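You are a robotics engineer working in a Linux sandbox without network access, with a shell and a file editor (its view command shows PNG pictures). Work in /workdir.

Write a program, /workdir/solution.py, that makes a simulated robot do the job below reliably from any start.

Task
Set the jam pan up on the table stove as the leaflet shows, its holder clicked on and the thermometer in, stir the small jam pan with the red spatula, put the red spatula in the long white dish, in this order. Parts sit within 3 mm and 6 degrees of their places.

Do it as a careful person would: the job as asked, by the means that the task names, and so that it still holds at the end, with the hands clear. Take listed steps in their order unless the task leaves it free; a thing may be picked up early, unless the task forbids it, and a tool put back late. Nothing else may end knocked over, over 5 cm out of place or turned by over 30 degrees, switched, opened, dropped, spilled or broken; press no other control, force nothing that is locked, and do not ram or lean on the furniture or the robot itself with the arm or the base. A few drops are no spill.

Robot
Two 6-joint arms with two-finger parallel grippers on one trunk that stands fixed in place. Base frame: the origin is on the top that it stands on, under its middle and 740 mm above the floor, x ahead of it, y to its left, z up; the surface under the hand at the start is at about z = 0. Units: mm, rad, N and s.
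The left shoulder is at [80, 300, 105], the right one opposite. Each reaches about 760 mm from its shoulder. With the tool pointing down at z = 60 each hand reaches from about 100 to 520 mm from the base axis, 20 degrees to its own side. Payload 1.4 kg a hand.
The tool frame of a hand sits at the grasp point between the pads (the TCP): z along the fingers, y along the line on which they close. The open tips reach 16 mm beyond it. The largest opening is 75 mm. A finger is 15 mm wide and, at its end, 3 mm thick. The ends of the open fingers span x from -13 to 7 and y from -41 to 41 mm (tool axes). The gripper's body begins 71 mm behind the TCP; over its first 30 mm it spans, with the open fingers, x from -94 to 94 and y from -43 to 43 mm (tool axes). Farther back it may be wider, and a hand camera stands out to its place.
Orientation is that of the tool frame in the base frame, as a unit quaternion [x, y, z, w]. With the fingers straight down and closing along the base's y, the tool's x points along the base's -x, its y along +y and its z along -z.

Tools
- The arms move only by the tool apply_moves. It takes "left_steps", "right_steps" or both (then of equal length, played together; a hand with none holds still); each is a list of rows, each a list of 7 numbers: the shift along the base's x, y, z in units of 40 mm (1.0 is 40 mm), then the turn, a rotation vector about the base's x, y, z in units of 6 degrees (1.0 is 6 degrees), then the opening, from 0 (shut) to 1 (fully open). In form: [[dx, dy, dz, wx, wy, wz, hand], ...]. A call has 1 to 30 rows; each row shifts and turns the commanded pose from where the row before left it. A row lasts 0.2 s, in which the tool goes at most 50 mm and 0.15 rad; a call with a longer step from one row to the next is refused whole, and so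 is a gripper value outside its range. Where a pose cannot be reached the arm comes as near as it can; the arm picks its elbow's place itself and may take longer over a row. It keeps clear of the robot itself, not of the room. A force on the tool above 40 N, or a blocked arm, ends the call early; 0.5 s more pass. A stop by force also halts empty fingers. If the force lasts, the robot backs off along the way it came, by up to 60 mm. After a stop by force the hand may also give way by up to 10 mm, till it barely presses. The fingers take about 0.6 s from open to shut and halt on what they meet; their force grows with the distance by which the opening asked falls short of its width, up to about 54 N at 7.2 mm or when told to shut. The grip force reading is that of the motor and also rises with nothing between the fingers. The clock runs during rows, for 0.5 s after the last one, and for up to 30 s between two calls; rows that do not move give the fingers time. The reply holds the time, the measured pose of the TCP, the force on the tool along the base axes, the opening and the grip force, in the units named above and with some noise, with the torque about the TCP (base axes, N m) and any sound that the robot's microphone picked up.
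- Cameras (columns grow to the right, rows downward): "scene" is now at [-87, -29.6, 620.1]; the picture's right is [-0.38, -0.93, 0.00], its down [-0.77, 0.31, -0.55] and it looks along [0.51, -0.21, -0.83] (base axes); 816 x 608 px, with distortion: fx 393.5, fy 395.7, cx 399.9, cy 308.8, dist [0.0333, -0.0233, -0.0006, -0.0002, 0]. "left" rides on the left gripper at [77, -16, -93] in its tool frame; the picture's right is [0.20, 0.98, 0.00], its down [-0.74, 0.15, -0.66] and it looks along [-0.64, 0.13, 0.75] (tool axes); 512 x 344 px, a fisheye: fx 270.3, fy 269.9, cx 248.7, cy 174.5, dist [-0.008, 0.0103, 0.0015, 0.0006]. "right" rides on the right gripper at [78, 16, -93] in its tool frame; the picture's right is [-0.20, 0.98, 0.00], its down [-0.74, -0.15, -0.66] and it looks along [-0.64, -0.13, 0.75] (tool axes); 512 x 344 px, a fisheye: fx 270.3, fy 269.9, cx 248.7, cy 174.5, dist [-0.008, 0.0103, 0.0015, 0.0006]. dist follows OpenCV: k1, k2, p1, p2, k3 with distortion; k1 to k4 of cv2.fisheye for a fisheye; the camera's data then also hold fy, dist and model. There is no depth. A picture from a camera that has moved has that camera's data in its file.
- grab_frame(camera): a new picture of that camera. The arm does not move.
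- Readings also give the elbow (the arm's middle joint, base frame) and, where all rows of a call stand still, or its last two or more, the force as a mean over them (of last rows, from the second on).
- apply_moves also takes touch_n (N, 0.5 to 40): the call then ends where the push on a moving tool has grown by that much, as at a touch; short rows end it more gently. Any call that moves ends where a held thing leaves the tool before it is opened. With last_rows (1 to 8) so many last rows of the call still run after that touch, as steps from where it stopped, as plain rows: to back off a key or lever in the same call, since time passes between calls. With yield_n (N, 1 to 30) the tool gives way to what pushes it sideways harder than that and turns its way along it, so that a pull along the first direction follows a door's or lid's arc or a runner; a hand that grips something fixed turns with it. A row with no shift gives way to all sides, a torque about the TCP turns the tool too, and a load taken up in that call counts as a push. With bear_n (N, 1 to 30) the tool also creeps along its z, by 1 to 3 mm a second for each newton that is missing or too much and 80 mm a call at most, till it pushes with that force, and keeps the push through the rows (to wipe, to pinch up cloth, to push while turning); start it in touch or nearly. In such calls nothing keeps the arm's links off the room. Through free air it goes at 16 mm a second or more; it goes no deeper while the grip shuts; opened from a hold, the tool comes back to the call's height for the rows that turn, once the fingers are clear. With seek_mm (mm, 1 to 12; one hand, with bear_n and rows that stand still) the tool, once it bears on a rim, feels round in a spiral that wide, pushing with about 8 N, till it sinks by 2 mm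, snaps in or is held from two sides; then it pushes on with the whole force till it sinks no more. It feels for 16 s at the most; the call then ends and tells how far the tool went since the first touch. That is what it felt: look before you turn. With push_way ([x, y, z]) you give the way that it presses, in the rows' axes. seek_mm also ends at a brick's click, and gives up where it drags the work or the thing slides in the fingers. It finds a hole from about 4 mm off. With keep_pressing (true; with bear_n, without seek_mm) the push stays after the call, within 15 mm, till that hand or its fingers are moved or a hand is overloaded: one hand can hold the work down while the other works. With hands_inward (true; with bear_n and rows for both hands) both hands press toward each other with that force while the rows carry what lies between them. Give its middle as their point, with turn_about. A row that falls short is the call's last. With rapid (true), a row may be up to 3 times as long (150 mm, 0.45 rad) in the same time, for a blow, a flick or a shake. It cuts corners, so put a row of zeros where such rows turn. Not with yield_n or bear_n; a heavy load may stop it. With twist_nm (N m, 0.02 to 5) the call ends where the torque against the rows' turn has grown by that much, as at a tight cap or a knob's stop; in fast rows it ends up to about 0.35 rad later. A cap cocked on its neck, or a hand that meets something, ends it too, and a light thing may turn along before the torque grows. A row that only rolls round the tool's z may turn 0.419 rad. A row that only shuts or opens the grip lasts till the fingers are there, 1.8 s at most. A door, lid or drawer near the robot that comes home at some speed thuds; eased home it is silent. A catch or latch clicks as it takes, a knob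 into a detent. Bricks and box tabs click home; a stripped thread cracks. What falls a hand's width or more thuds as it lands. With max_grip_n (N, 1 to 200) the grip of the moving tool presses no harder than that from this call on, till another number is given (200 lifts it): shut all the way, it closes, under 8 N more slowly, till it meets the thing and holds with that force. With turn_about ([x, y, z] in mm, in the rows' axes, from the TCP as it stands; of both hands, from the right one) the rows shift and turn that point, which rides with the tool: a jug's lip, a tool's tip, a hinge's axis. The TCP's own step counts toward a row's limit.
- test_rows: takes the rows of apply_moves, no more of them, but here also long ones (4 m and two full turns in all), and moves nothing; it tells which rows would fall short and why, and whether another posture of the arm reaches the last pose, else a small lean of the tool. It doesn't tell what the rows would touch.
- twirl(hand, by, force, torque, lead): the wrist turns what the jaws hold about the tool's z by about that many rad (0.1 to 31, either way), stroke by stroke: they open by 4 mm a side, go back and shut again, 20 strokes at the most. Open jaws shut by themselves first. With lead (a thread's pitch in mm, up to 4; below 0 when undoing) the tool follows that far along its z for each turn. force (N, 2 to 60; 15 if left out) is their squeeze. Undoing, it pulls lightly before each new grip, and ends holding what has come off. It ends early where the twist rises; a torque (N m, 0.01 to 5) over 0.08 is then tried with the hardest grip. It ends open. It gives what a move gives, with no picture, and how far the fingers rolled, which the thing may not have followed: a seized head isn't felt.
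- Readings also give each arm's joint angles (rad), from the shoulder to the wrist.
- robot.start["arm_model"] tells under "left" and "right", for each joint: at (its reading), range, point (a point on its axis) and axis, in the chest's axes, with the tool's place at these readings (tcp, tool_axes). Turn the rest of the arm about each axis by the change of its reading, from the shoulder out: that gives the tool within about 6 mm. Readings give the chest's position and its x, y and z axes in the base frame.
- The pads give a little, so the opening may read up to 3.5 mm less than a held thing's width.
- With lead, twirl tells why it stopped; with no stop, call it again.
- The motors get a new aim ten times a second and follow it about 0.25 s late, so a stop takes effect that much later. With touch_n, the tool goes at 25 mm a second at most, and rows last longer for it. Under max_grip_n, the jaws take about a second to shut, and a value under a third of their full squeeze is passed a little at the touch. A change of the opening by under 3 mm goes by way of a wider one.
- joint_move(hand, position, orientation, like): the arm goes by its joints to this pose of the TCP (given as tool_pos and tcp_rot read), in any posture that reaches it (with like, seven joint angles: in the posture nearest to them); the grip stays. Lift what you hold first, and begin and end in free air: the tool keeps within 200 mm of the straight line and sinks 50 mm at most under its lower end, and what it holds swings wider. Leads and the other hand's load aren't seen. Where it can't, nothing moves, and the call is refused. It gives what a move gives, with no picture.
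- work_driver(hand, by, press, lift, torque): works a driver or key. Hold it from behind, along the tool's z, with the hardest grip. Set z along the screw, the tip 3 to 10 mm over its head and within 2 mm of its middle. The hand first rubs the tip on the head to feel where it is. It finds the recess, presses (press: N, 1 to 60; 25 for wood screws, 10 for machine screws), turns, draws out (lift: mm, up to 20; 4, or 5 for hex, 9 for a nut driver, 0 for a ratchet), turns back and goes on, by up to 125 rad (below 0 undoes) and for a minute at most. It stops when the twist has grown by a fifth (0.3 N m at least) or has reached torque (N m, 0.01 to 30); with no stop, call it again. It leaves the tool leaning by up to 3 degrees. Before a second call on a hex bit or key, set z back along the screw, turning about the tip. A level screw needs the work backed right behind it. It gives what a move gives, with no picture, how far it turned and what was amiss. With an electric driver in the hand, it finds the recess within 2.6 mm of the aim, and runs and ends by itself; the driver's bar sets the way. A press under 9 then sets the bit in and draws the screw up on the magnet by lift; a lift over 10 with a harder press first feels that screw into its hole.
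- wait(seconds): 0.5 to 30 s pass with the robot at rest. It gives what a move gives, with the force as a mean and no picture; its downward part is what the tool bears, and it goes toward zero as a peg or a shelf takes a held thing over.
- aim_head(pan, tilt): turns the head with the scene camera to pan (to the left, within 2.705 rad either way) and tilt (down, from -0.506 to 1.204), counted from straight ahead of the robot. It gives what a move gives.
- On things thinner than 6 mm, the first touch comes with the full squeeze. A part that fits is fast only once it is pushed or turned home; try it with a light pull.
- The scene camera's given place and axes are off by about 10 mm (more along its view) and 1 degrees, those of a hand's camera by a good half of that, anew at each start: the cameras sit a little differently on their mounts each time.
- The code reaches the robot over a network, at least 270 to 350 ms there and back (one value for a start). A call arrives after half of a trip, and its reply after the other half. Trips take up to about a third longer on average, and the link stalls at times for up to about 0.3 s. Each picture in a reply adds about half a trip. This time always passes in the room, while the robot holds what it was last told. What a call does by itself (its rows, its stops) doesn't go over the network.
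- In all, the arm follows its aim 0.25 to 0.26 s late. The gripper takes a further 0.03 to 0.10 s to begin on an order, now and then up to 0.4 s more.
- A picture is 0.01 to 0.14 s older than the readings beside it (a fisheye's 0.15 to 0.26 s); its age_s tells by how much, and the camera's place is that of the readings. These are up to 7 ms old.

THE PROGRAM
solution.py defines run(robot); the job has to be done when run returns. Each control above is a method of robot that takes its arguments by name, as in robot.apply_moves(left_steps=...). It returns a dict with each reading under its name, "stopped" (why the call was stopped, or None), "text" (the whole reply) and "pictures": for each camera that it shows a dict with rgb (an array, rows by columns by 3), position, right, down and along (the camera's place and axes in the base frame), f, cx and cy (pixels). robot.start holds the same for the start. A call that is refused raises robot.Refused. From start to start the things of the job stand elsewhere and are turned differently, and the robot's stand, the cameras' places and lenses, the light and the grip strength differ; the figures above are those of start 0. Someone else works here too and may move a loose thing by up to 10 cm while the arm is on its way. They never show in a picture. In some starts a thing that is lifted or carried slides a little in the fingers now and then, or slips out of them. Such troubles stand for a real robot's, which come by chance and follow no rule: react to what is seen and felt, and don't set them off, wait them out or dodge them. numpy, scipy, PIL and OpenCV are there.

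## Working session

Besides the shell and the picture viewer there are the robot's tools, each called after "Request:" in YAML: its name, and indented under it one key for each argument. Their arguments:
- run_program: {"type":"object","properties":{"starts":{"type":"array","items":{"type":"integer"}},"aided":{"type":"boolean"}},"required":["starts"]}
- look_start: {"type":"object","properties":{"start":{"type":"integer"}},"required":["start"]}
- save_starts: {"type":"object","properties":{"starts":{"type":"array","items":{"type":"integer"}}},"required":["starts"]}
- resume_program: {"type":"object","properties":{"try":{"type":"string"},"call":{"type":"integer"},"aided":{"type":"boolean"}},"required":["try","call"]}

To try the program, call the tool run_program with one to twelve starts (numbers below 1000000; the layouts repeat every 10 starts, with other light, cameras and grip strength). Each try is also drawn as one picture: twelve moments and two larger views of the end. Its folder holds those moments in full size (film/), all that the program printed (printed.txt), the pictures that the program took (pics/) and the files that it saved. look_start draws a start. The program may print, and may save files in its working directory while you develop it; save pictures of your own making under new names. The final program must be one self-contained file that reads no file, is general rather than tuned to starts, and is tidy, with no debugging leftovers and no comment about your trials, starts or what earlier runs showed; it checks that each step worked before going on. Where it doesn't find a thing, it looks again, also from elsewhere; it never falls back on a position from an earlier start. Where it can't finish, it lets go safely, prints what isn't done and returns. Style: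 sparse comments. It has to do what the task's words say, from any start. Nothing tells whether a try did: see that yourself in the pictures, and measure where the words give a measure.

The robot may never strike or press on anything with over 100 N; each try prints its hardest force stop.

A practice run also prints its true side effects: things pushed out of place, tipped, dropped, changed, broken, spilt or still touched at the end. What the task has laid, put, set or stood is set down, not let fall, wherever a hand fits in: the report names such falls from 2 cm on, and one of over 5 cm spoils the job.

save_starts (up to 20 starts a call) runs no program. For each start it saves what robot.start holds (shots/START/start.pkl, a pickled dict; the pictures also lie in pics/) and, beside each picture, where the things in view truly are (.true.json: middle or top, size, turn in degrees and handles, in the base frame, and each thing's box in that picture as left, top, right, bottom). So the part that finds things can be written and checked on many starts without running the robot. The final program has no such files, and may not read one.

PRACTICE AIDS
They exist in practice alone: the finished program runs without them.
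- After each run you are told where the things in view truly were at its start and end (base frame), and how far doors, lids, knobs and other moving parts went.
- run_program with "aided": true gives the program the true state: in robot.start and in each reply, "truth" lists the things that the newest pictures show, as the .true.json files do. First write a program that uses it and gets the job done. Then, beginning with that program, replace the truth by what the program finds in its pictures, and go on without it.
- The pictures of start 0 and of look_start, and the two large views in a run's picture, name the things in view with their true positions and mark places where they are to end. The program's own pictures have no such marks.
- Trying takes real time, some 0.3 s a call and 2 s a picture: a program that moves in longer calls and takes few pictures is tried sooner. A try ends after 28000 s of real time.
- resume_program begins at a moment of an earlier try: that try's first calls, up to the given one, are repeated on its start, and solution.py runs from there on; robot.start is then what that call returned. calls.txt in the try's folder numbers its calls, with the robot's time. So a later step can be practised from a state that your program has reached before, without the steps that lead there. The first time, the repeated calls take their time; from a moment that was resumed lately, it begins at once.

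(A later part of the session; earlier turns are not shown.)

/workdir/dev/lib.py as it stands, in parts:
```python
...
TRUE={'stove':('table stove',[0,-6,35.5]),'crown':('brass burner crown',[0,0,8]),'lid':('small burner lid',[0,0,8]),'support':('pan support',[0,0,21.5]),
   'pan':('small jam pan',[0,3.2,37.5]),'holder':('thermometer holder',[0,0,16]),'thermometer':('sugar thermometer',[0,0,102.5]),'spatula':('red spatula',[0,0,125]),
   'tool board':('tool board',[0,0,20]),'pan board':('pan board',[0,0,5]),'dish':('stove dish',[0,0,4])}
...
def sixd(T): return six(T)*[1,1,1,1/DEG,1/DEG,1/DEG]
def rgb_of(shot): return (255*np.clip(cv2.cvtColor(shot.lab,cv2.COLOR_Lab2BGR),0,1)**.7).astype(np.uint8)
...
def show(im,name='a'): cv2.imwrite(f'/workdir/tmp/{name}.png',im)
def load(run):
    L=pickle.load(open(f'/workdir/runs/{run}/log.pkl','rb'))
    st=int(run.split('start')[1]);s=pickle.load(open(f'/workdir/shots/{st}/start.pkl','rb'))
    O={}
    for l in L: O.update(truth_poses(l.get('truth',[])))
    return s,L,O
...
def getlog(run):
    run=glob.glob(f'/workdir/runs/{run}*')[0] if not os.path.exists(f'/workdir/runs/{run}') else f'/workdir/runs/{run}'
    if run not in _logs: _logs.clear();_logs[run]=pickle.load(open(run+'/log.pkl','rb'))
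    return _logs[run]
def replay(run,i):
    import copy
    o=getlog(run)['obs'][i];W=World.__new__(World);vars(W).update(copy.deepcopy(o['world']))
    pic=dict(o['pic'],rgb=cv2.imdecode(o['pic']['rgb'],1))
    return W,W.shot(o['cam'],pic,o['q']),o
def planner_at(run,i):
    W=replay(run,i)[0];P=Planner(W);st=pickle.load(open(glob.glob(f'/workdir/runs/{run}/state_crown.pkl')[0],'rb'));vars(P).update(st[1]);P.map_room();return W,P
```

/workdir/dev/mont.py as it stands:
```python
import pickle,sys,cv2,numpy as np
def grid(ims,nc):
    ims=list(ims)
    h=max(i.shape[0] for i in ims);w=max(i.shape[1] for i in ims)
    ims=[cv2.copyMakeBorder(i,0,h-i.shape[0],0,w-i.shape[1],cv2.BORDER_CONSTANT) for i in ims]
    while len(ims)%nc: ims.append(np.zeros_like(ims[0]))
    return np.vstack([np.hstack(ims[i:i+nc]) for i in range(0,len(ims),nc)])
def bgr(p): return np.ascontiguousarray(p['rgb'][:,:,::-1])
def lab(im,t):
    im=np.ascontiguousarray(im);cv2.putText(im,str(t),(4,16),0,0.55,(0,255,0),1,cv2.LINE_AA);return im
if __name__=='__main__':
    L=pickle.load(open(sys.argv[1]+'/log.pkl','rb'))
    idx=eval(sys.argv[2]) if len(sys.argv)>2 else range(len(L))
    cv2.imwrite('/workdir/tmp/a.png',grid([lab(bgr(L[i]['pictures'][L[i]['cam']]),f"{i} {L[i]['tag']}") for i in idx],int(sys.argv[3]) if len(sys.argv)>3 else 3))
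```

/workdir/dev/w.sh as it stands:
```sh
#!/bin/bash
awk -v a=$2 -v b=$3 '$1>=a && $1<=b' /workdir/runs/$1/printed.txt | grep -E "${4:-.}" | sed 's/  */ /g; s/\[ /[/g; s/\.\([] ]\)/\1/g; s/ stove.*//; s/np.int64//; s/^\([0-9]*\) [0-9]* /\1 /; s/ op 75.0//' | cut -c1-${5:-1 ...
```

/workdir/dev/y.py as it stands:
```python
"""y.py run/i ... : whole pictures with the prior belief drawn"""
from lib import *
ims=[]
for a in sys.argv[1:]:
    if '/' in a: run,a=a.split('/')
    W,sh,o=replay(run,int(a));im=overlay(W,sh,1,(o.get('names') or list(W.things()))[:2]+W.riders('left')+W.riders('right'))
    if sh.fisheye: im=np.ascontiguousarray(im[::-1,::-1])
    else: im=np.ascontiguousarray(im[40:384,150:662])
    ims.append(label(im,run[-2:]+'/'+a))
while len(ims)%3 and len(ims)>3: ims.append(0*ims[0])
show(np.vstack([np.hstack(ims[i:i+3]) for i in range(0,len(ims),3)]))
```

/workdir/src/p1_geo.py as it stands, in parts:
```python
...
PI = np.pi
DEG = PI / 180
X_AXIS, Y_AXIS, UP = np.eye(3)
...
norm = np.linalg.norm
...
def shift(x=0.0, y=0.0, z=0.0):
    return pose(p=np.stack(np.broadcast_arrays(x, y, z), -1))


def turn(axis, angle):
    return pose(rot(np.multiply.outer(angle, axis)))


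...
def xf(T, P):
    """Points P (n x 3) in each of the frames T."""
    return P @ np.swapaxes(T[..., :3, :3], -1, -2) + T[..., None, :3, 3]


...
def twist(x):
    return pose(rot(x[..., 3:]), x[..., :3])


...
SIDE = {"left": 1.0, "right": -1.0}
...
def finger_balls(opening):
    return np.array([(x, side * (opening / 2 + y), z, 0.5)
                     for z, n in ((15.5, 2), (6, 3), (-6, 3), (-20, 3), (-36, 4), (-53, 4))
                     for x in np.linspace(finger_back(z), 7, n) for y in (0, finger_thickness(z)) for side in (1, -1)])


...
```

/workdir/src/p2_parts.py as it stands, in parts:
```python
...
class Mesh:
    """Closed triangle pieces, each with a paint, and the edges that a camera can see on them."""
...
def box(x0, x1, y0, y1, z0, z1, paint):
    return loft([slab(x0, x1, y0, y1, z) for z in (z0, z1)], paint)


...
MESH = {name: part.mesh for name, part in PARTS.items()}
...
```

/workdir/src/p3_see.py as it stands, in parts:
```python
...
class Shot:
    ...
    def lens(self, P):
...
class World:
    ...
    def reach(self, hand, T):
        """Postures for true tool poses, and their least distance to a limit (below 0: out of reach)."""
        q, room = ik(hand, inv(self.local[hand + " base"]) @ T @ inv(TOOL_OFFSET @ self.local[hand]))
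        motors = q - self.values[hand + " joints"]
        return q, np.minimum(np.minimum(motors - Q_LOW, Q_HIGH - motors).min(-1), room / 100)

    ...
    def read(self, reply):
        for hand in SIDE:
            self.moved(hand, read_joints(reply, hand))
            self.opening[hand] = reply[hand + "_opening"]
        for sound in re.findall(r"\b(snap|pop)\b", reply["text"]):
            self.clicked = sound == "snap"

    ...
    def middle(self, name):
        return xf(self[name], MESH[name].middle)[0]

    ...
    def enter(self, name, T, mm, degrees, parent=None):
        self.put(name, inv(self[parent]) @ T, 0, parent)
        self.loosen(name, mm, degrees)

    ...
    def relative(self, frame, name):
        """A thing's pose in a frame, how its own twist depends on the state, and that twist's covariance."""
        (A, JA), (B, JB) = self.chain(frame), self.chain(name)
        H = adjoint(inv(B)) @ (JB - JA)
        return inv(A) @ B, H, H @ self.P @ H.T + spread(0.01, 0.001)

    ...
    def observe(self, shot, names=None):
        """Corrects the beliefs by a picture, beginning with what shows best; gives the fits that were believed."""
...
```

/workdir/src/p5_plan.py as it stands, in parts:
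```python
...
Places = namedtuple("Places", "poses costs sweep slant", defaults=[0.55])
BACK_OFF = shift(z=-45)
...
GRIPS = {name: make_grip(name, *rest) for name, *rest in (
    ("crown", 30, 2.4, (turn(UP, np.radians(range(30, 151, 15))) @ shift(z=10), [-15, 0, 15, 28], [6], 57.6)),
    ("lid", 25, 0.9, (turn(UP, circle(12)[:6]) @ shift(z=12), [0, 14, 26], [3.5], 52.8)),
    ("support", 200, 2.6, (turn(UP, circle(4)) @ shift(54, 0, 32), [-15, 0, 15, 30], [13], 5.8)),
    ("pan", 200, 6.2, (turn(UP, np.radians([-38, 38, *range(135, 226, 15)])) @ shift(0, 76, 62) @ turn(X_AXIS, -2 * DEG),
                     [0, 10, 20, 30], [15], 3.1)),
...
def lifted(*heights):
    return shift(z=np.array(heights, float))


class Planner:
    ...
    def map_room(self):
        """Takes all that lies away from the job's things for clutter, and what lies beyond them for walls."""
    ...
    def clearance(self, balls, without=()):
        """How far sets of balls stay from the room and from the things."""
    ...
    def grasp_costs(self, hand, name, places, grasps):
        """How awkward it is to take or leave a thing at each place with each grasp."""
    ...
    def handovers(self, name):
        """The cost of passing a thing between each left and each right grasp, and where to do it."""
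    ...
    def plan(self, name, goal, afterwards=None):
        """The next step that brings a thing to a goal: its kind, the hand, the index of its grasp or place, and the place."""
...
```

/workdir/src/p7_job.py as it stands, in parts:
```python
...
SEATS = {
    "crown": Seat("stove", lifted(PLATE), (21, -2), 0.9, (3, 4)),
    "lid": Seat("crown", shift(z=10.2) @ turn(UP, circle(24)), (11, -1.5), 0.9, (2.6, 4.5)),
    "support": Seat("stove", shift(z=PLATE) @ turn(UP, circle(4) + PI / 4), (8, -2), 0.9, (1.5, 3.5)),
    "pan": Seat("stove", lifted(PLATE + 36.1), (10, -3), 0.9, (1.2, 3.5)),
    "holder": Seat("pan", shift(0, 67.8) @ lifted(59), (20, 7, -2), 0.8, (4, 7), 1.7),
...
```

View /workdir/tmp/a.png

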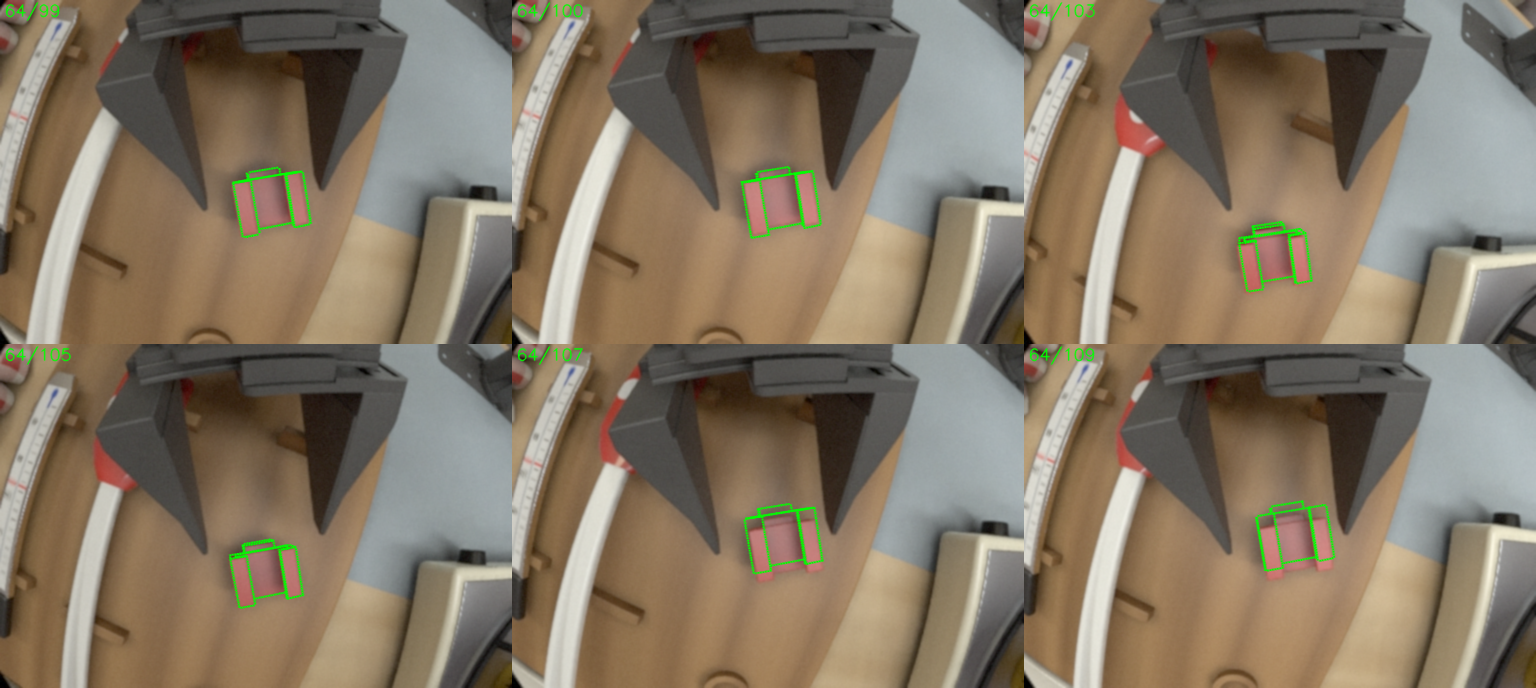

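```bash
cd /workdir/dev && cat > fs.py <<'EOF'
import glob,re,numpy as np
rows=[]
for f in sorted(glob.glob('/workdir/runs/02[014]*/printed.txt')+glob.glob('/workdir/runs/019*/printed.txt')):
    L=open(f).read().split('\n');step=''
    for i,l in enumerate(L):
        if 'PLAN' in l: step=' '.join(l.split()[3:5])
        m=re.match(r'(\d+) \d+ +go (\w) (\d+) \[(.*?)\] off \[(.*?)\] F \[(.*?)\]',l)
        if m:
            off=np.array(m[5].split(),float);F=np.array(m[6].split(),float)
            # inside a steer?
            nxt=[x for x in L[i:i+30] if 'steer' in x]
            ins=bool(nxt) and int(nxt[0].split()[0])-int(nxt[0].split()[3])<int(m[1])
            if ins and np.linalg.norm(off)>3: rows.append((round(F@off/np.linalg.norm(off),1),round(np.linalg.norm(off),1),f.split('/')[3],m[1],step))
rows.sort(reverse=True);seen={}
for r in rows:
    if r[0]>8:
        seen.setdefault((r[2],r[4]),[]).append((float(r[0]),float(r[1]),r[3]))
for k,v in seen.items(): print(k,len(v),v[:3])
print(len(rows))
EOF
python fs.py
cat > fx.py <<'EOF'
from lib import *
# draw fixture guesses
FX={'holder':[box(-20,20,4,8,-13,17,'red')],'spatula':[box(-22,22,-17,-4,z-2,z+2,'red') for z in (45,190)],'thermometer':[box(-22,22,-17,-4,z-2,z+2,'red') for z in (35,150)]}
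ims=[]
for run,i in [a.split('/') for a in sys.argv[1:]]:
    W,sh,o=replay(run,int(i));W.observe(sh,['holder','spatula','thermometer']);im=cv2.resize(rgb_of(sh),None,fx=1.5,fy=1.5,interpolation=cv2.INTER_CUBIC)
    print([ (n,sixd(W[n]).round()) for n in FX])
    for n,ps in FX.items():
        T=W.relative(sh.camera,n)[0]
        if n!='holder' and W[n][2,1]<0: T=T@turn(UP,PI)
        for e in Mesh(*ps).ends:
            uv=(sh.lens(xf(T,np.linspace(*e,6)))+.5)*1.5-.5;cv2.polylines(im,[np.int32(uv*16)],False,(0,255,0),1,cv2.LINE_AA,4)
    ims.append(np.ascontiguousarray(im[::-1,::-1]))
show(np.vstack([np.hstack(ims[i:i+2]) for i in range(0,len(ims),2)]))
EOF
grep -A3 -E "PLAN (holder|thermo|spatula).*take" ../runs/021_start{53,66}/printed.txt | grep see | cut -c1-90
```

```text
('024_start64', "holder ('take',") 30 [(30.3, 7.3, '294'), (29.0, 7.3, '293'), (28.8, 8.6, '289')]
('021_start102', "thermometer ('take',") 22 [(20.1, 6.5, '276'), (19.8, 6.0, '272'), (19.6, 7.9, '264')]
('021_start456780', "thermometer ('take',") 11 [(16.1, 6.2, '336'), (14.7, 6.4, '335'), (14.5, 6.7, '333')]
('024_start62', "holder ('take',") 6 [(15.8, 15.6, '220'), (15.4, 13.3, '221'), (11.3, 6.1, '230')]
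('021_start456780', "pan ('finish',") 2 [(10.5, 8.9, '144'), (10.4, 4.9, '145')]
('021_start34561', "pan ('finish',") 1 [(9.6, 3.4, '132')]
('021_start2344', "spatula ('take',") 1 [(8.9, 4.8, '277')]
460
../runs/021_start53/printed.txt-121 233     see#52 right holde 1.51/1.00 d1.1
../runs/021_start53/printed.txt-140 261     see#60 left holde 1.29/1.00 d7.1
../runs/021_start53/printed.txt-221 401     see#100 right therm 1.25/0.38 d3.8
../runs/021_start53/printed.txt-257 468     see#117 right spatu 1.41/0.30 d0.4
../runs/021_start66/printed.txt-129 227     see#55 right holde 1.40/1.00 d2.1
../runs/021_start66/printed.txt-173 303     see#76 right therm 1.10/1.00 d2.4
../runs/021_start66/printed.txt-241 425     see#102 right spatu 1.38/0.30 d1.6
```

```bash
cd /workdir/dev && python fx.py 021_start66/55 021_start66/76 021_start53/52 021_start53/100 | cut -c1-250; cd ..; dev/w.sh 021_start456780 318 345 . 100
```

```text
[('holder', array([ 254., -496.,   22.,    4.,   -4.,  -92.])), ('spatula', array([ 232., -591.,   29.,  -69.,   71.,  -71.])), ('thermometer', array([ 259., -678.,   27.,  -68.,   71.,  -71.]))]
[('holder', array([ 463., -274.,  151.,    1.,   -1.,  -82.])), ('spatula', array([ 232., -590.,   30.,  -68.,   71.,  -71.])), ('thermometer', array([ 260., -676.,   28.,  -69.,   71.,  -71.]))]
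[('holder', array([ 251., -201.,   23.,    3.,   -4.,  -90.])), ('spatula', array([ 232., -296.,   30.,  -70.,   69.,  -69.])), ('thermometer', array([ 262., -381.,   28.,  -69.,   70.,  -69.]))]
[('holder', array([249., -29., 152.,   0.,   1., 174.])), ('spatula', array([ 232., -296.,   29.,  -70.,   69.,  -69.])), ('thermometer', array([ 261., -380.,   29.,  -69.,   70.,  -69.]))]
318 go r 5 [408 -592 86] off [-0.4 -0.4 0.7] F [-7 6 -3] op 50.8
319 see#145 right therm 1.43/0.44 d0.6
320 go r 4 [414 -590 59] off [1 -0.2 2.6] F [6 -6 1] op 50.8
321 go r 5 [413 -590 56] off [-0.4 -0.1 0 ] F [-6 7 -2] op 50.8
322 see#146 right therm 1.47/0.42 d0.8
322 steer 3 calls [-0.6 0.9 -0.1 0.6 -0.2 -0.3]
323 go r 3 [413 -586 37] off [-4.7 2 5.6] F [3 -2 9] op 50.4
324 go r 1 [413 -586 37] off [-4.7 2 5.5] F [2 0 11] op 50.4
325 go r 1 [413 -587 37] off [-4.9 1.4 5.5] F [0 1 12] op 50.4
326 go r 1 [413 -587 37] off [-4.8 1.5 5.2] F [2 -0 14] op 50.4
327 see#147 right therm 1.23/0.43 d0.4
328 go r 1 [413 -586 37] off [-4.8 1.8 5.1] F [-0 0 14] op 50.4
329 go r 1 [413 -587 37] off [-4.5 1.5 5.1] F [-2 0 15] op 50.4
330 go r 1 [413 -587 37] off [-4.7 1.7 4.6] F [-2 -1 17] op 50.4
331 go r 1 [413 -587 37] off [-4.5 1.5 4.6] F [-5 3 14] op 50.4
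332 see#148 right therm 1.26/0.43 d0.4
333 go r 1 [413 -587 37] off [-4.8 1.4 4.5] F [-5 1 16] op 50.4
334 go r 1 [413 -587 36] off [-4.6 1.3 4.5] F [-4 -0 17] op 50.4
335 go r 1 [414 -587 36] off [-4.4 1.2 4.5] F [-3 -0 18] op 50.4
336 go r 1 [414 -587 37] off [-4.2 1 4.5] F [-6 3 16] op 50.4
337 see#149 right therm 1.16/0.44 d0.5
338 go r 1 [416 -587 37] off [-2.7 0.9 5.1] F [-2 -1 12] op 50.4
339 go r 1 [427 -595 37] off [8.4 -6.3 4.3] F [-10 5 11] op 50.4
340 go r 2 [426 -593 38] off [7.8 -5.2 6 ] F [5 -4 3] op 50.8
341 go r 2 [426 -594 37] off [7.7 -6.1 4.6] F [-5 2 11] op 50.4
342 see#150 right therm --
343 see#151 scene therm --
344 see#152 left therm --
344 steer 22 calls [7.4 7.3 2.9 -2.2 1 1.4]
344 TROUBLE the thermometer is not where it was
```

View /workdir/tmp/a.png

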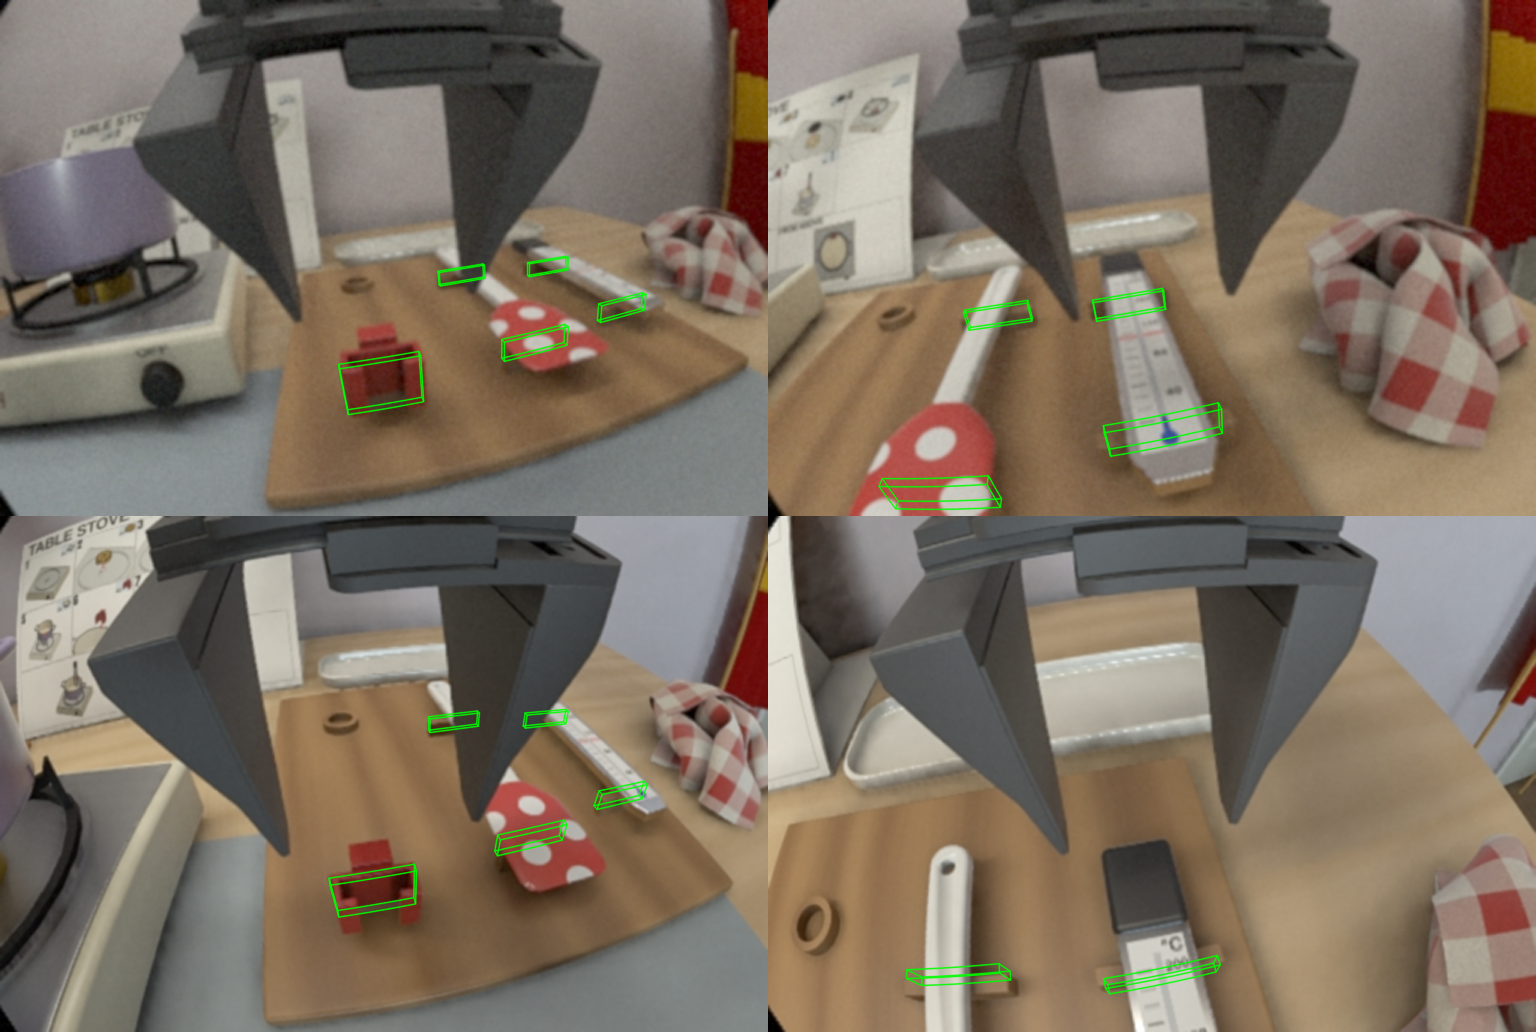

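```bash
cd /workdir; dev/w.sh 021_start456780 200 420 "PLAN|TROUBLE|TEXT|FOUND|SEATED" 120; cd dev; python y.py 021_start456780/145 147 150
```

```text
220 SEATED pan True [0 -0.7 -0.3] [-0.1 -0 0.5] 
220 PLAN holder ('take', 'right', (2))
229 PLAN holder ('rest', 'right', (81))
238 PLAN holder ('take', 'right', (14))
248 PLAN holder ('finish', 'right', (0))
271 TEXT None heard: snap
276 SEATED holder True [-0.8 0.5 0.1] [-0.9 0.2 -0.2] 
283 SEATED pan True [-0.8 0.3 -0.1] [-0 -0 1.2] 
283 PLAN thermometer ('take', 'right', (141))
295 TROUBLE the fingers missed the thermometer
295 PLAN thermometer ('take', 'right', (141))
307 TROUBLE the fingers missed the thermometer
307 PLAN thermometer ('take', 'right', (141))
317 TROUBLE the thermometer has moved between the fingers
317 PLAN thermometer ('take', 'right', (70))
344 TROUBLE the thermometer is not where it was
347 FOUND thermometer [285.1 -697 24.5 -69.8 67.9 -66.5]
347 PLAN thermometer ('take', 'right', (20))
349 PLAN thermometer ('take', 'right', (21))
370 PLAN thermometer ('pass', 'right', (315))
385 PLAN thermometer ('finish', 'left', (1))
416 SEATED thermometer True [-1 -0.9 -0.1] [0 0.1 -0.2] 
416 PLAN spatula ('take', 'right', (72))
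```

View /workdir/tmp/a.png

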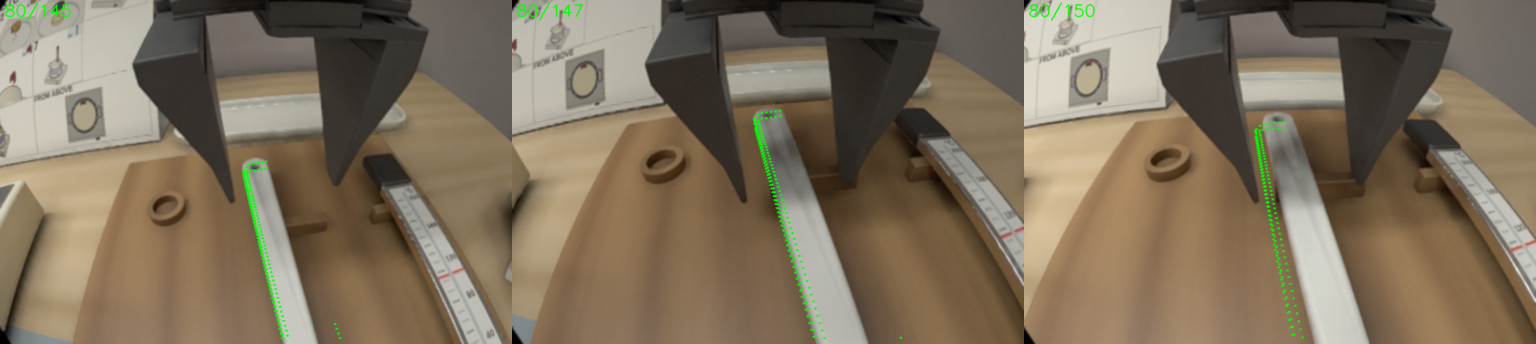

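```bash
cd /workdir/dev && sed -n '/^def finger_back/,$p' ../src/p1_geo.py; cat > ng.py <<'EOF'
from lib import *
for run,name in (('024_start60','lid'),('024_start67','thermometer'),('024_start64','thermometer'),('024_start61','holder')):
    W,P=planner_at(run,-1)
    if run[-2:] in('60','67'):
        l=[x for x in open(f'/workdir/runs/{run}/printed.txt') if 'FOUND '+name in x][-1];v=np.array(l.split('[')[1].strip(']\n').split(),float)
        W.enter(name,twist(v*[1,1,1,DEG,DEG,DEG]),1,1);P.map_room()
    g=GRIPS[name];print(run,W.middle(name),W.fallen)
    for hand in SIDE:
        tools=W[name]@g.grasps
        q,m=W.reach(hand,np.stack([tools@BACK_OFF,tools,shift(z=30)@tools],1));m=m.min(1)
        ok=m>0;print(hand,'reach',ok.sum(),'slant',(ok&(abs(tools[:,2,1])<.55)).sum())
        if not ok.any(): continue
        balls=W.balls(hand,q[ok],finger_balls(g.opening))[:,:,3:]
        G=P.clearance(balls[...,None,:],[name]);G2=P.clearance(balls[...,None,:],list(MESH))
        o=np.argsort(-G.min((1,2)))[:4]
        for i in o: print('  k',np.flatnonzero(ok)[i],'gap %.1f room %.1f'%(G[i].min(),G2[i].min()),'ball',balls[i].reshape(-1,4)[G[i].argmin()],'slant %.2f'%tools[ok][i,2,1])
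EOF
python ng.py
```

```text
def finger_back(z):
    return -5.8 - 0.888 * (14.8 - z)


def finger_thickness(z):
    return np.interp(z, [-53.3, -11.8, 14.8], [24.7, 7.5, 2.7])


def finger_balls(opening):
    return np.array([(x, side * (opening / 2 + y), z, 0.5)
                     for z, n in ((15.5, 2), (6, 3), (-6, 3), (-20, 3), (-36, 4), (-53, 4))
                     for x in np.linspace(finger_back(z), 7, n) for y in (0, finger_thickness(z)) for side in (1, -1)])


def palm_balls(hand):
    y = -18 * SIDE[hand]
    return np.array([(x, y, -82, 23) for x, y in product((-72, -40, -8), (-38, 0, 38))]
                    + [(-44, 0, -125, 32), (-44, 0, -166, 34), (85, y, -102, 20), (55, y * 0.7, -110, 12),
                       (25, y * 0.4, -116, 12), (0, y * 0.2, -120, 12)], float)


def arm_balls(hand, q, carried):
    """Balls (x, y, z, radius) that cover an arm, followed by those that its tool carries."""
    frames = link_frames(hand, q)
    groups = [(1, np.array([(0, 0, z, 38) for z in (0, 55, 110, 165, 215)] + [(0, 0, 264, 50)])),
              (2, np.array([(45, 0, 50, 50), (100, 0, 60, 42), (150, 0, 60, 40), (200, 0, 60, 40), (245, 0, 60, 42)])),
              (3, np.array([(35, 0, 0, 36), (74, 0, 40, 40)])), (6, np.r_[palm_balls(hand), carried])]
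    return np.concatenate([xf_balls(frames[i], balls) for i, balls in groups], -2)


def dots(P):
    return np.concatenate([P, 0 * P[..., :1]], -1)


def xf_balls(T, balls):
    centres = xf(T, balls[..., :3])
    return np.concatenate([centres, np.broadcast_to(balls[..., 3:], centres[..., :1].shape)], -1)


def ball_gap(a, b):
    """The least distance between two sets of balls."""
    p, q = a[..., :3], np.swapaxes(b[..., :3], -1, -2)
    squares = np.sum(p * p, -1, keepdims=True) + np.sum(q * q, -2, keepdims=True) - 2 * p @ q
    return (np.abs(squares) ** 0.5 - a[..., 3:] - b[..., None, :, 3]).min((-1, -2))


024_start60 [ 393.04 -436.76    6.91] {'lid'}
left reach 0 slant 0
right reach 23 slant 23
  k 27 gap -1.7 room -1.7 ball [ 421.98 -411.02   -3.13    0.5 ] slant -0.19
  k 21 gap -6.5 room 4.1 ball [ 343.81 -415.32   34.2     0.5 ] slant 0.03
  k 33 gap -7.3 room -7.3 ball [ 404.35 -401.69   -8.68    0.5 ] slant -0.36
  k 20 gap -7.5 room 7.3 ball [ 348.41 -413.63   27.22    0.5 ] slant -0.03
024_start67 [ 342.93 -738.89    3.55] {'thermometer'}
left reach 0 slant 0
right reach 35 slant 13
  k 22 gap -4.6 room -4.6 ball [ 305.45 -758.19   -6.07    0.5 ] slant 0.11
  k 24 gap -5.5 room -5.5 ball [ 306.76 -758.35   -6.93    0.5 ] slant 0.11
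  k 116 gap -6.4 room -6.4 ball [ 350.94 -766.86   -7.79    0.5 ] slant 0.11
  k 21 gap -11.2 room -11.2 ball [ 308.06 -757.93  -12.64    0.5 ] slant 0.11
024_start64 [ 351.93 -683.91   22.  ] set()
left reach 0 slant 0
right reach 37 slant 27
  k 18 gap 6.2 room 6.2 ball [ 316.55 -657.39   16.82    0.5 ] slant -0.01
  k 62 gap 6.2 room 6.2 ball [ 322.52 -657.16   16.75    0.5 ] slant 0.01
  k 20 gap 5.0 room 5.0 ball [ 317.52 -657.39   15.58    0.5 ] slant -0.01
  k 112 gap 4.9 room 4.9 ball [ 362.51 -656.91   15.49    0.5 ] slant -0.01
024_start61 [ 129.07 -262.41   14.41] {'holder'}
left reach 3 slant 1
  k 21 gap 10.1 room 10.1 ball [ 160.49 -253.32    8.72    0.5 ] slant -0.23
  k 70 gap -68.2 room -68.2 ball [ 209.09 -160.77  -24.1    20.  ] slant 0.97
  k 90 gap -86.5 room -86.5 ball [ 231.2  -167.01  -50.08   23.  ] slant -0.97
right reach 17 slant 13
  k 11 gap 16.8 room 16.8 ball [ 143.42 -233.45   15.4     0.5 ] slant -0.02
  k 10 gap 16.3 room 16.3 ball [ 142.55 -233.34   14.88    0.5 ] slant -0.02
  k 12 gap 16.1 room 16.1 ball [ 132.19 -231.94   14.63    0.5 ] slant -0.02
  k 9 gap 15.9 room 15.9 ball [ 141.61 -233.22   14.51    0.5 ] slant -0.02
```

```bash
cd /workdir/dev && cat > ng2.py <<'EOF'
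from lib import *
for run in ('024_start64','021_start2344','020_start44'):
    L=getlog(run)['obs'];n=pickle.load(open(f'/workdir/runs/{run}/state_thermometer.pkl','rb'))[3]
    i=max(i for i,o in enumerate(L) if o['n']<=n)
    W,P=planner_at(run,i);name='thermometer';s=SEATS[name];g=GRIPS[name]
    goal=Places(W[s.base]@s.poses,0,lifted(0,100))
    print(run,sixd(W['holder']),W.middle('dish'),W.middle('stove'))
    for hand in SIDE:
        c=P.grasp_costs(hand,name,goal,g.grasps);print(hand,np.isfinite(c).sum(),np.sort(c.ravel())[:4],W.values[hand+' joints']/DEG)
        tools=(goal.poses[:,None]@g.grasps).reshape(-1,4,4)
        q,m=W.reach(hand,np.stack([tools@BACK_OFF,tools,shift(z=100)@tools],1));mm=m;m=m.min(1);ok=m>-.05
        if not ok.any(): continue
        balls=W.balls(hand,q[ok],finger_balls(g.opening))[:,:,3:]
        G=P.clearance(balls[...,None,:],[name]);sc=np.minimum(G.min((1,2)),m[ok]*100)
        for i in np.argsort(-sc)[:3]: print('  k',np.flatnonzero(ok)[i],'gap %.1f'%G[i].min(),'ball',balls[i].reshape(-1,4)[G[i].argmin()],'margin',mm[ok][i])
    try: print(P.plan(name,goal)[:3])
    except Trouble as t: print(t)
    H=P.handovers(name)[0];print('handovers',np.isfinite(H).sum())
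EOF
python ng2.py
```

```text
024_start64 [ 440.35 -228.66  144.85    1.06   -0.25  -76.59] [ 564.42 -627.47    7.4 ] [ 365.85 -244.92   35.33]
left 2 [1.45 1.45  inf  inf] [-0.28  0.33  0.82 -1.82 -2.97  2.56]
  k 676 gap 3.0 ball [ 395.96 -125.13  153.07   12.  ] margin [0.85 0.69 0.26]
  k 276 gap 3.0 ball [ 395.96 -125.13  153.07   12.  ] margin [0.85 0.69 0.26]
  k 677 gap -2.8 ball [ 397.14 -150.05  106.28   20.  ] margin [0.63 0.76 0.5 ]
right 26 [0.29 0.29 0.29 0.29] [-0.3   0.42  0.47  0.84  0.03 -4.26]
  k 656 gap 45.1 ball [ 302.22 -244.13  229.75   20.  ] margin [0.66 0.68 0.87]
  k 196 gap 45.1 ball [ 302.22 -244.13  229.75   20.  ] margin [0.66 0.68 0.87]
  k 194 gap 68.2 ball [ 296.16 -245.75  252.96   20.  ] margin [0.85 0.91 0.45]
('take', 'right', np.int64(22))
handovers 20116
021_start2344 [ 464.74 -230.1   151.2     0.12   -0.27  -75.45] [ 599.58 -634.5     7.54] [ 390.2  -247.5    41.76]
left 2 [1.65 1.65  inf  inf] [-0.54  0.3   0.33 -1.59 -3.08  2.35]
  k 676 gap 2.2 ball [ 418.56 -127.03  158.39   12.  ] margin [0.87 0.69 0.26]
  k 276 gap 2.2 ball [ 418.56 -127.03  158.39   12.  ] margin [0.87 0.69 0.26]
  k 677 gap -3.5 ball [ 419.78 -152.42  111.79   20.  ] margin [0.63 0.76 0.49]
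right 26 [0.27 0.27 0.27 0.27] [-0.1   0.71  0.13  0.91  0.34 -3.53]
  k 657 gap 50.6 ball [ 321.37 -248.86  240.99   20.  ] margin [0.7  0.71 0.8 ]
  k 197 gap 50.6 ball [ 321.37 -248.86  240.99   20.  ] margin [0.7  0.71 0.8 ]
  k 656 gap 47.4 ball [ 327.42 -247.3   237.68   20.  ] margin [0.69 0.71 0.81]
('take', 'right', np.int64(23))
handovers 22802
020_start44 [ 463.97 -226.31  150.77    0.26   -0.5   -74.41] [ 602.32 -632.06    7.53] [ 391.25 -245.79   41.69]
left 2 [1.43 1.43  inf  inf] [-0.76  0.37  0.25 -1.37 -3.21  1.87]
  k 676 gap 2.8 ball [ 415.62 -124.52  157.5    12.  ] margin [0.89 0.74 0.3 ]
  k 276 gap 2.8 ball [ 415.62 -124.52  157.5    12.  ] margin [0.89 0.74 0.3 ]
  k 677 gap -3.1 ball [ 417.47 -149.94  110.99   20.  ] margin [0.61 0.74 0.54]
right 26 [0.27 0.27 0.28 0.28] [ 0.08  0.85  0.07  1.11  0.21 -3.51]
  k 657 gap 49.3 ball [ 320.74 -247.64  239.95   20.  ] margin [0.68 0.69 0.83]
  k 197 gap 49.3 ball [ 320.74 -247.64  239.95   20.  ] margin [0.68 0.69 0.83]
  k 196 gap 46.1 ball [ 326.78 -245.97  236.66   20.  ] margin [0.68 0.69 0.84]
('take', 'right', np.int64(21))
handovers 21752
```

```bash
cd /workdir; dev/w.sh 024_start64 457 461 . 100; dev/w.sh 024_start63 324 338 . 100; dev/w.sh 024_start63 354 362 . 100;  dev/w.sh 024_start63 459 478 . 100; dev/w.sh 024_start63 540 590 "PLAN|TROU|see|go . [1-9][0-9]" 100
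```

```text
457 see#177 left pan 0.90/0.88 d2.8
458 see#178 scene pan 0.96/0.23 d0.1
458 SEATED pan True [0.7 0.4 0 ] [-0 0.1 -0.8] TRUE [1.9 1.7] yaw -1 tilt 0 z [92.0, 167.0]
458 STATE thermometer cpu 164
458 PLAN thermometer ('take', 'right', (22))
459 go r 13 [287 -692 75] off [-4.2 -7.1 -5.3] F [-1 4 -2] op 51.0
460 see#179 right therm --
461 see#180 scene therm 0.79/0.53 d41.3
461 TROUBLE no grasp brings the thermometer to its place
461 TROUBLE no grasp brings the thermometer to its place
461 TROUBLE no grasp brings the thermometer to its place
461 TROUBLE no grasp brings the thermometer to its place
461 TROUBLE no grasp brings the thermometer to its place
461 END cpu 210
324 grip right (0, 25) 29.6 23.7
325 go r 5 [453 -386 56] off [0.3 -0.2 0.5] F [-0 0 -3] op 29.4
326 see#124 right therm 1.40/0.34 d2.0
327 go r 5 [468 -390 78] off [-0 0.7 1.1] F [-8 2 -4] op 29.4
328 grip right (35.4,) 35.5 0.1
328 TROUBLE INJECTED thermometer
329 grip right (0, 25) 0.0 0.0
330 grip right (np.float64(48.7),) 49.0 0.1
330 TROUBLE the right arm does not reach
330 PLAN thermometer ('take', 'right', (115))
331 go r 11 [362 -387 118] off [-1.4 -0.6 -1.2] F [3 0 2] op 51.1
332 see#125 right therm --
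333 see#126 scene therm 0.70/1.00 d40.2
333 PLAN thermometer ('take', 'right', (17))
334 go r 6 [335 -358 130] off [1.9 0.4 2.4] F [-4 1 -3] op 51.1
335 see#127 right therm 0.85/0.97 d70.4
335 PLAN thermometer ('take', 'right', (105))
336 go r 5 [415 -391 92] off [-1.5 -0.5 -3.3] F [-6 1 -3] op 51.1
337 see#128 right therm 0.62/0.75 d4.6
338 go r 4 [421 -390 61] off [2 0.2 -1.1] F [-0 -1 2] op 51.1
354 go r 5 [421 -389 34] off [-0.7 0.4 2.4] F [-6 2 3] op 51.1
355 go r 5 [420 -390 33] off [-1.4 0 1.9] F [-5 3 3] op 51.1
356 see#134 right therm 0.65/0.70 d0.6
356 steer 17 calls [-1.7 -0.5 2.3 0.1 -0.2 -0.2]
356 TROUBLE the right hand does not settle
356 PLAN thermometer ('take', 'right', (200))
357 go r 4 [486 -396 86] off [6.9 -2.3 -9.1] F [-8 1 -3] op 51.1
358 see#135 right therm --
359 see#136 scene therm 0.66/1.00 d6.5
360 go r 3 [485 -393 63] off [-0.6 -0.9 0.4] F [-7 1 -1] op 51.1
361 see#137 right therm --
362 see#138 scene therm 0.70/0.97 d1.2
362 steer 3 calls [-0.8 0.8 1.2 -0.1 0.5 -0 ]
459 grip right (0, 200) 19.4 59.9
460 go r 5 [459 -296 55] off [-2.7 -0 -3.8] F [-1 -0 -2] op 19.4
461 see#190 right spatu 1.11/0.35 d2.7
462 go r 6 [503 -306 85] off [26.4 0.3 -1.8] F [-10 0 -4] op 19.4
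463 grip right (25.4,) 25.3 0.1
463 TROUBLE INJECTED spatula
464 grip right (0, 200) 0.0 43.3
465 grip right (np.float64(39.6),) 40.1 0.0
465 TROUBLE the right arm does not reach
465 PLAN spatula ('take', 'right', (70))
466 go r 6 [480 -307 132] off [-2.9 -0.4 -4.8] F [6 1 3] op 42.0
467 see#191 right spatu --
468 see#192 scene spatu 0.92/1.00 d35.7
468 PLAN spatula ('take', 'right', (68))
469 go r 4 [475 -286 137] off [-8.7 0.8 -0.5] F [-8 -1 -3] op 42.0
470 see#193 right spatu --
471 see#194 scene spatu 1.00/1.00 d18.0
472 go r 5 [468 -289 94] off [-3 -0.1 -6.4] F [-3 1 -0] op 42.0
473 go r 1 [472 -288 101] off [1.1 0.6 0 ] F [-0 -0 -3] op 42.0
474 see#195 right spatu 1.38/0.40 d38.0
474 steer 3 calls [-24.8 -23.9 20.3 -6.2 3.6 -1.5]
474 TROUBLE the right arm does not reach
474 PLAN spatula ('take', 'right', (70))
475 go r 4 [485 -317 109] off [2.6 -0.6 3.4] F [7 -1 2] op 42.0
476 see#196 right spatu --
477 see#197 scene spatu 0.98/1.00 d32.0
478 go r 6 [488 -308 69] off [0.1 -1.1 -1.1] F [6 -2 0] op 42.0
540 see#217 right spatu 0.57/0.34 d0.6
544 see#218 right spatu 0.55/0.31 d8.0
544 PLAN spatula ('finish', 'right', (7))
545 go l 11 [311 266 150] off [-0.1 -0.6 1.5] F [1 -0 2] op 27.4
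547 go l 15 [207 138 256] off [-0.3 -0.7 -1.1] F [1 0 2]
548 see#219 left spatu 0.55/0.43 d5.7 pan 1.06/0.81 d1.2
549 see#220 scene spatu 0.60/0.95 d3.8 pan 0.82/0.87 d0.7
551 see#221 left spatu 0.56/0.50 d2.0 pan 1.10/0.81 d2.4
552 see#222 scene spatu 0.61/0.93 d0.3 pan 0.86/0.86 d0.4
554 see#223 left spatu 0.64/0.59 d0.8 pan 1.10/0.80 d0.2
555 see#224 scene spatu 0.58/0.94 d1.6 pan 0.91/0.86 d0.3
557 go r 22 [229 7 321] off [1.7 -1 -2.9] F [1 2 2] op 19.4
558 go r 22 [272 8 327] off [-0.4 1.8 2.3] F [-3 -2 -3] op 19.4
559 go r 22 [268 54 325] off [0.2 1.1 1 ] F [-1 -3 -3] op 19.4
560 go r 22 [221 39 321] off [-0.9 0.1 -3.1] F [2 2 2] op 19.4
566 go l 16 [208 134 230] off [-1.4 -0.3 0.4] F [1 3 2]
568 go l 10 [309 173 194] off [-1.3 0.7 -1.2] F [-3 -3 -2]
569 TROUBLE the sugar is not stirred in
570 PLAN spatula ('finish', 'right', (7))
573 see#229 left spatu 0.69/0.55 d2.2 pan 1.00/0.81 d2.7
574 see#230 scene spatu 0.63/0.93 d2.6 pan 0.83/0.85 d0.2
575 go l 10 [236 141 320] off [2.6 0.9 -5 ] F [1 2 2]
576 see#231 left spatu 0.52/0.69 d1.7 pan 0.92/0.89 d1.9
577 see#232 scene spatu 0.64/0.92 d0.1 pan 0.78/0.85 d0.1
579 see#233 left spatu 0.57/0.77 d0.8 pan 0.98/0.88 d0.3
580 see#234 scene spatu 0.59/0.92 d0.2 pan 0.82/0.86 d0.1
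582 go r 22 [230 5 323] off [2.3 -2.7 -1.6] F [0 3 2] op 19.4
583 go r 22 [274 7 324] off [0.5 0.3 -1.4] F [-2 -2 -3] op 19.4
584 go r 22 [268 53 328] off [0.2 -0.2 2.5] F [-0 -3 -4] op 19.4
585 go r 22 [223 38 323] off [0.7 -0.7 -2.3] F [2 2 2] op 19.4
588 PLAN spatula ('finish', 'right', (29))
589 go l 13 [258 255 115] off [1.2 2.2 0.2] F [1 -2 2]
590 go r 18 [594 -227 62] off [2.4 -2.1 -5.7] F [0 1 1] op 19.4
```

```bash
cd /workdir/dev; python y.py 024_start63/218 221 223 225 227 235
```

```text
(no output)
```

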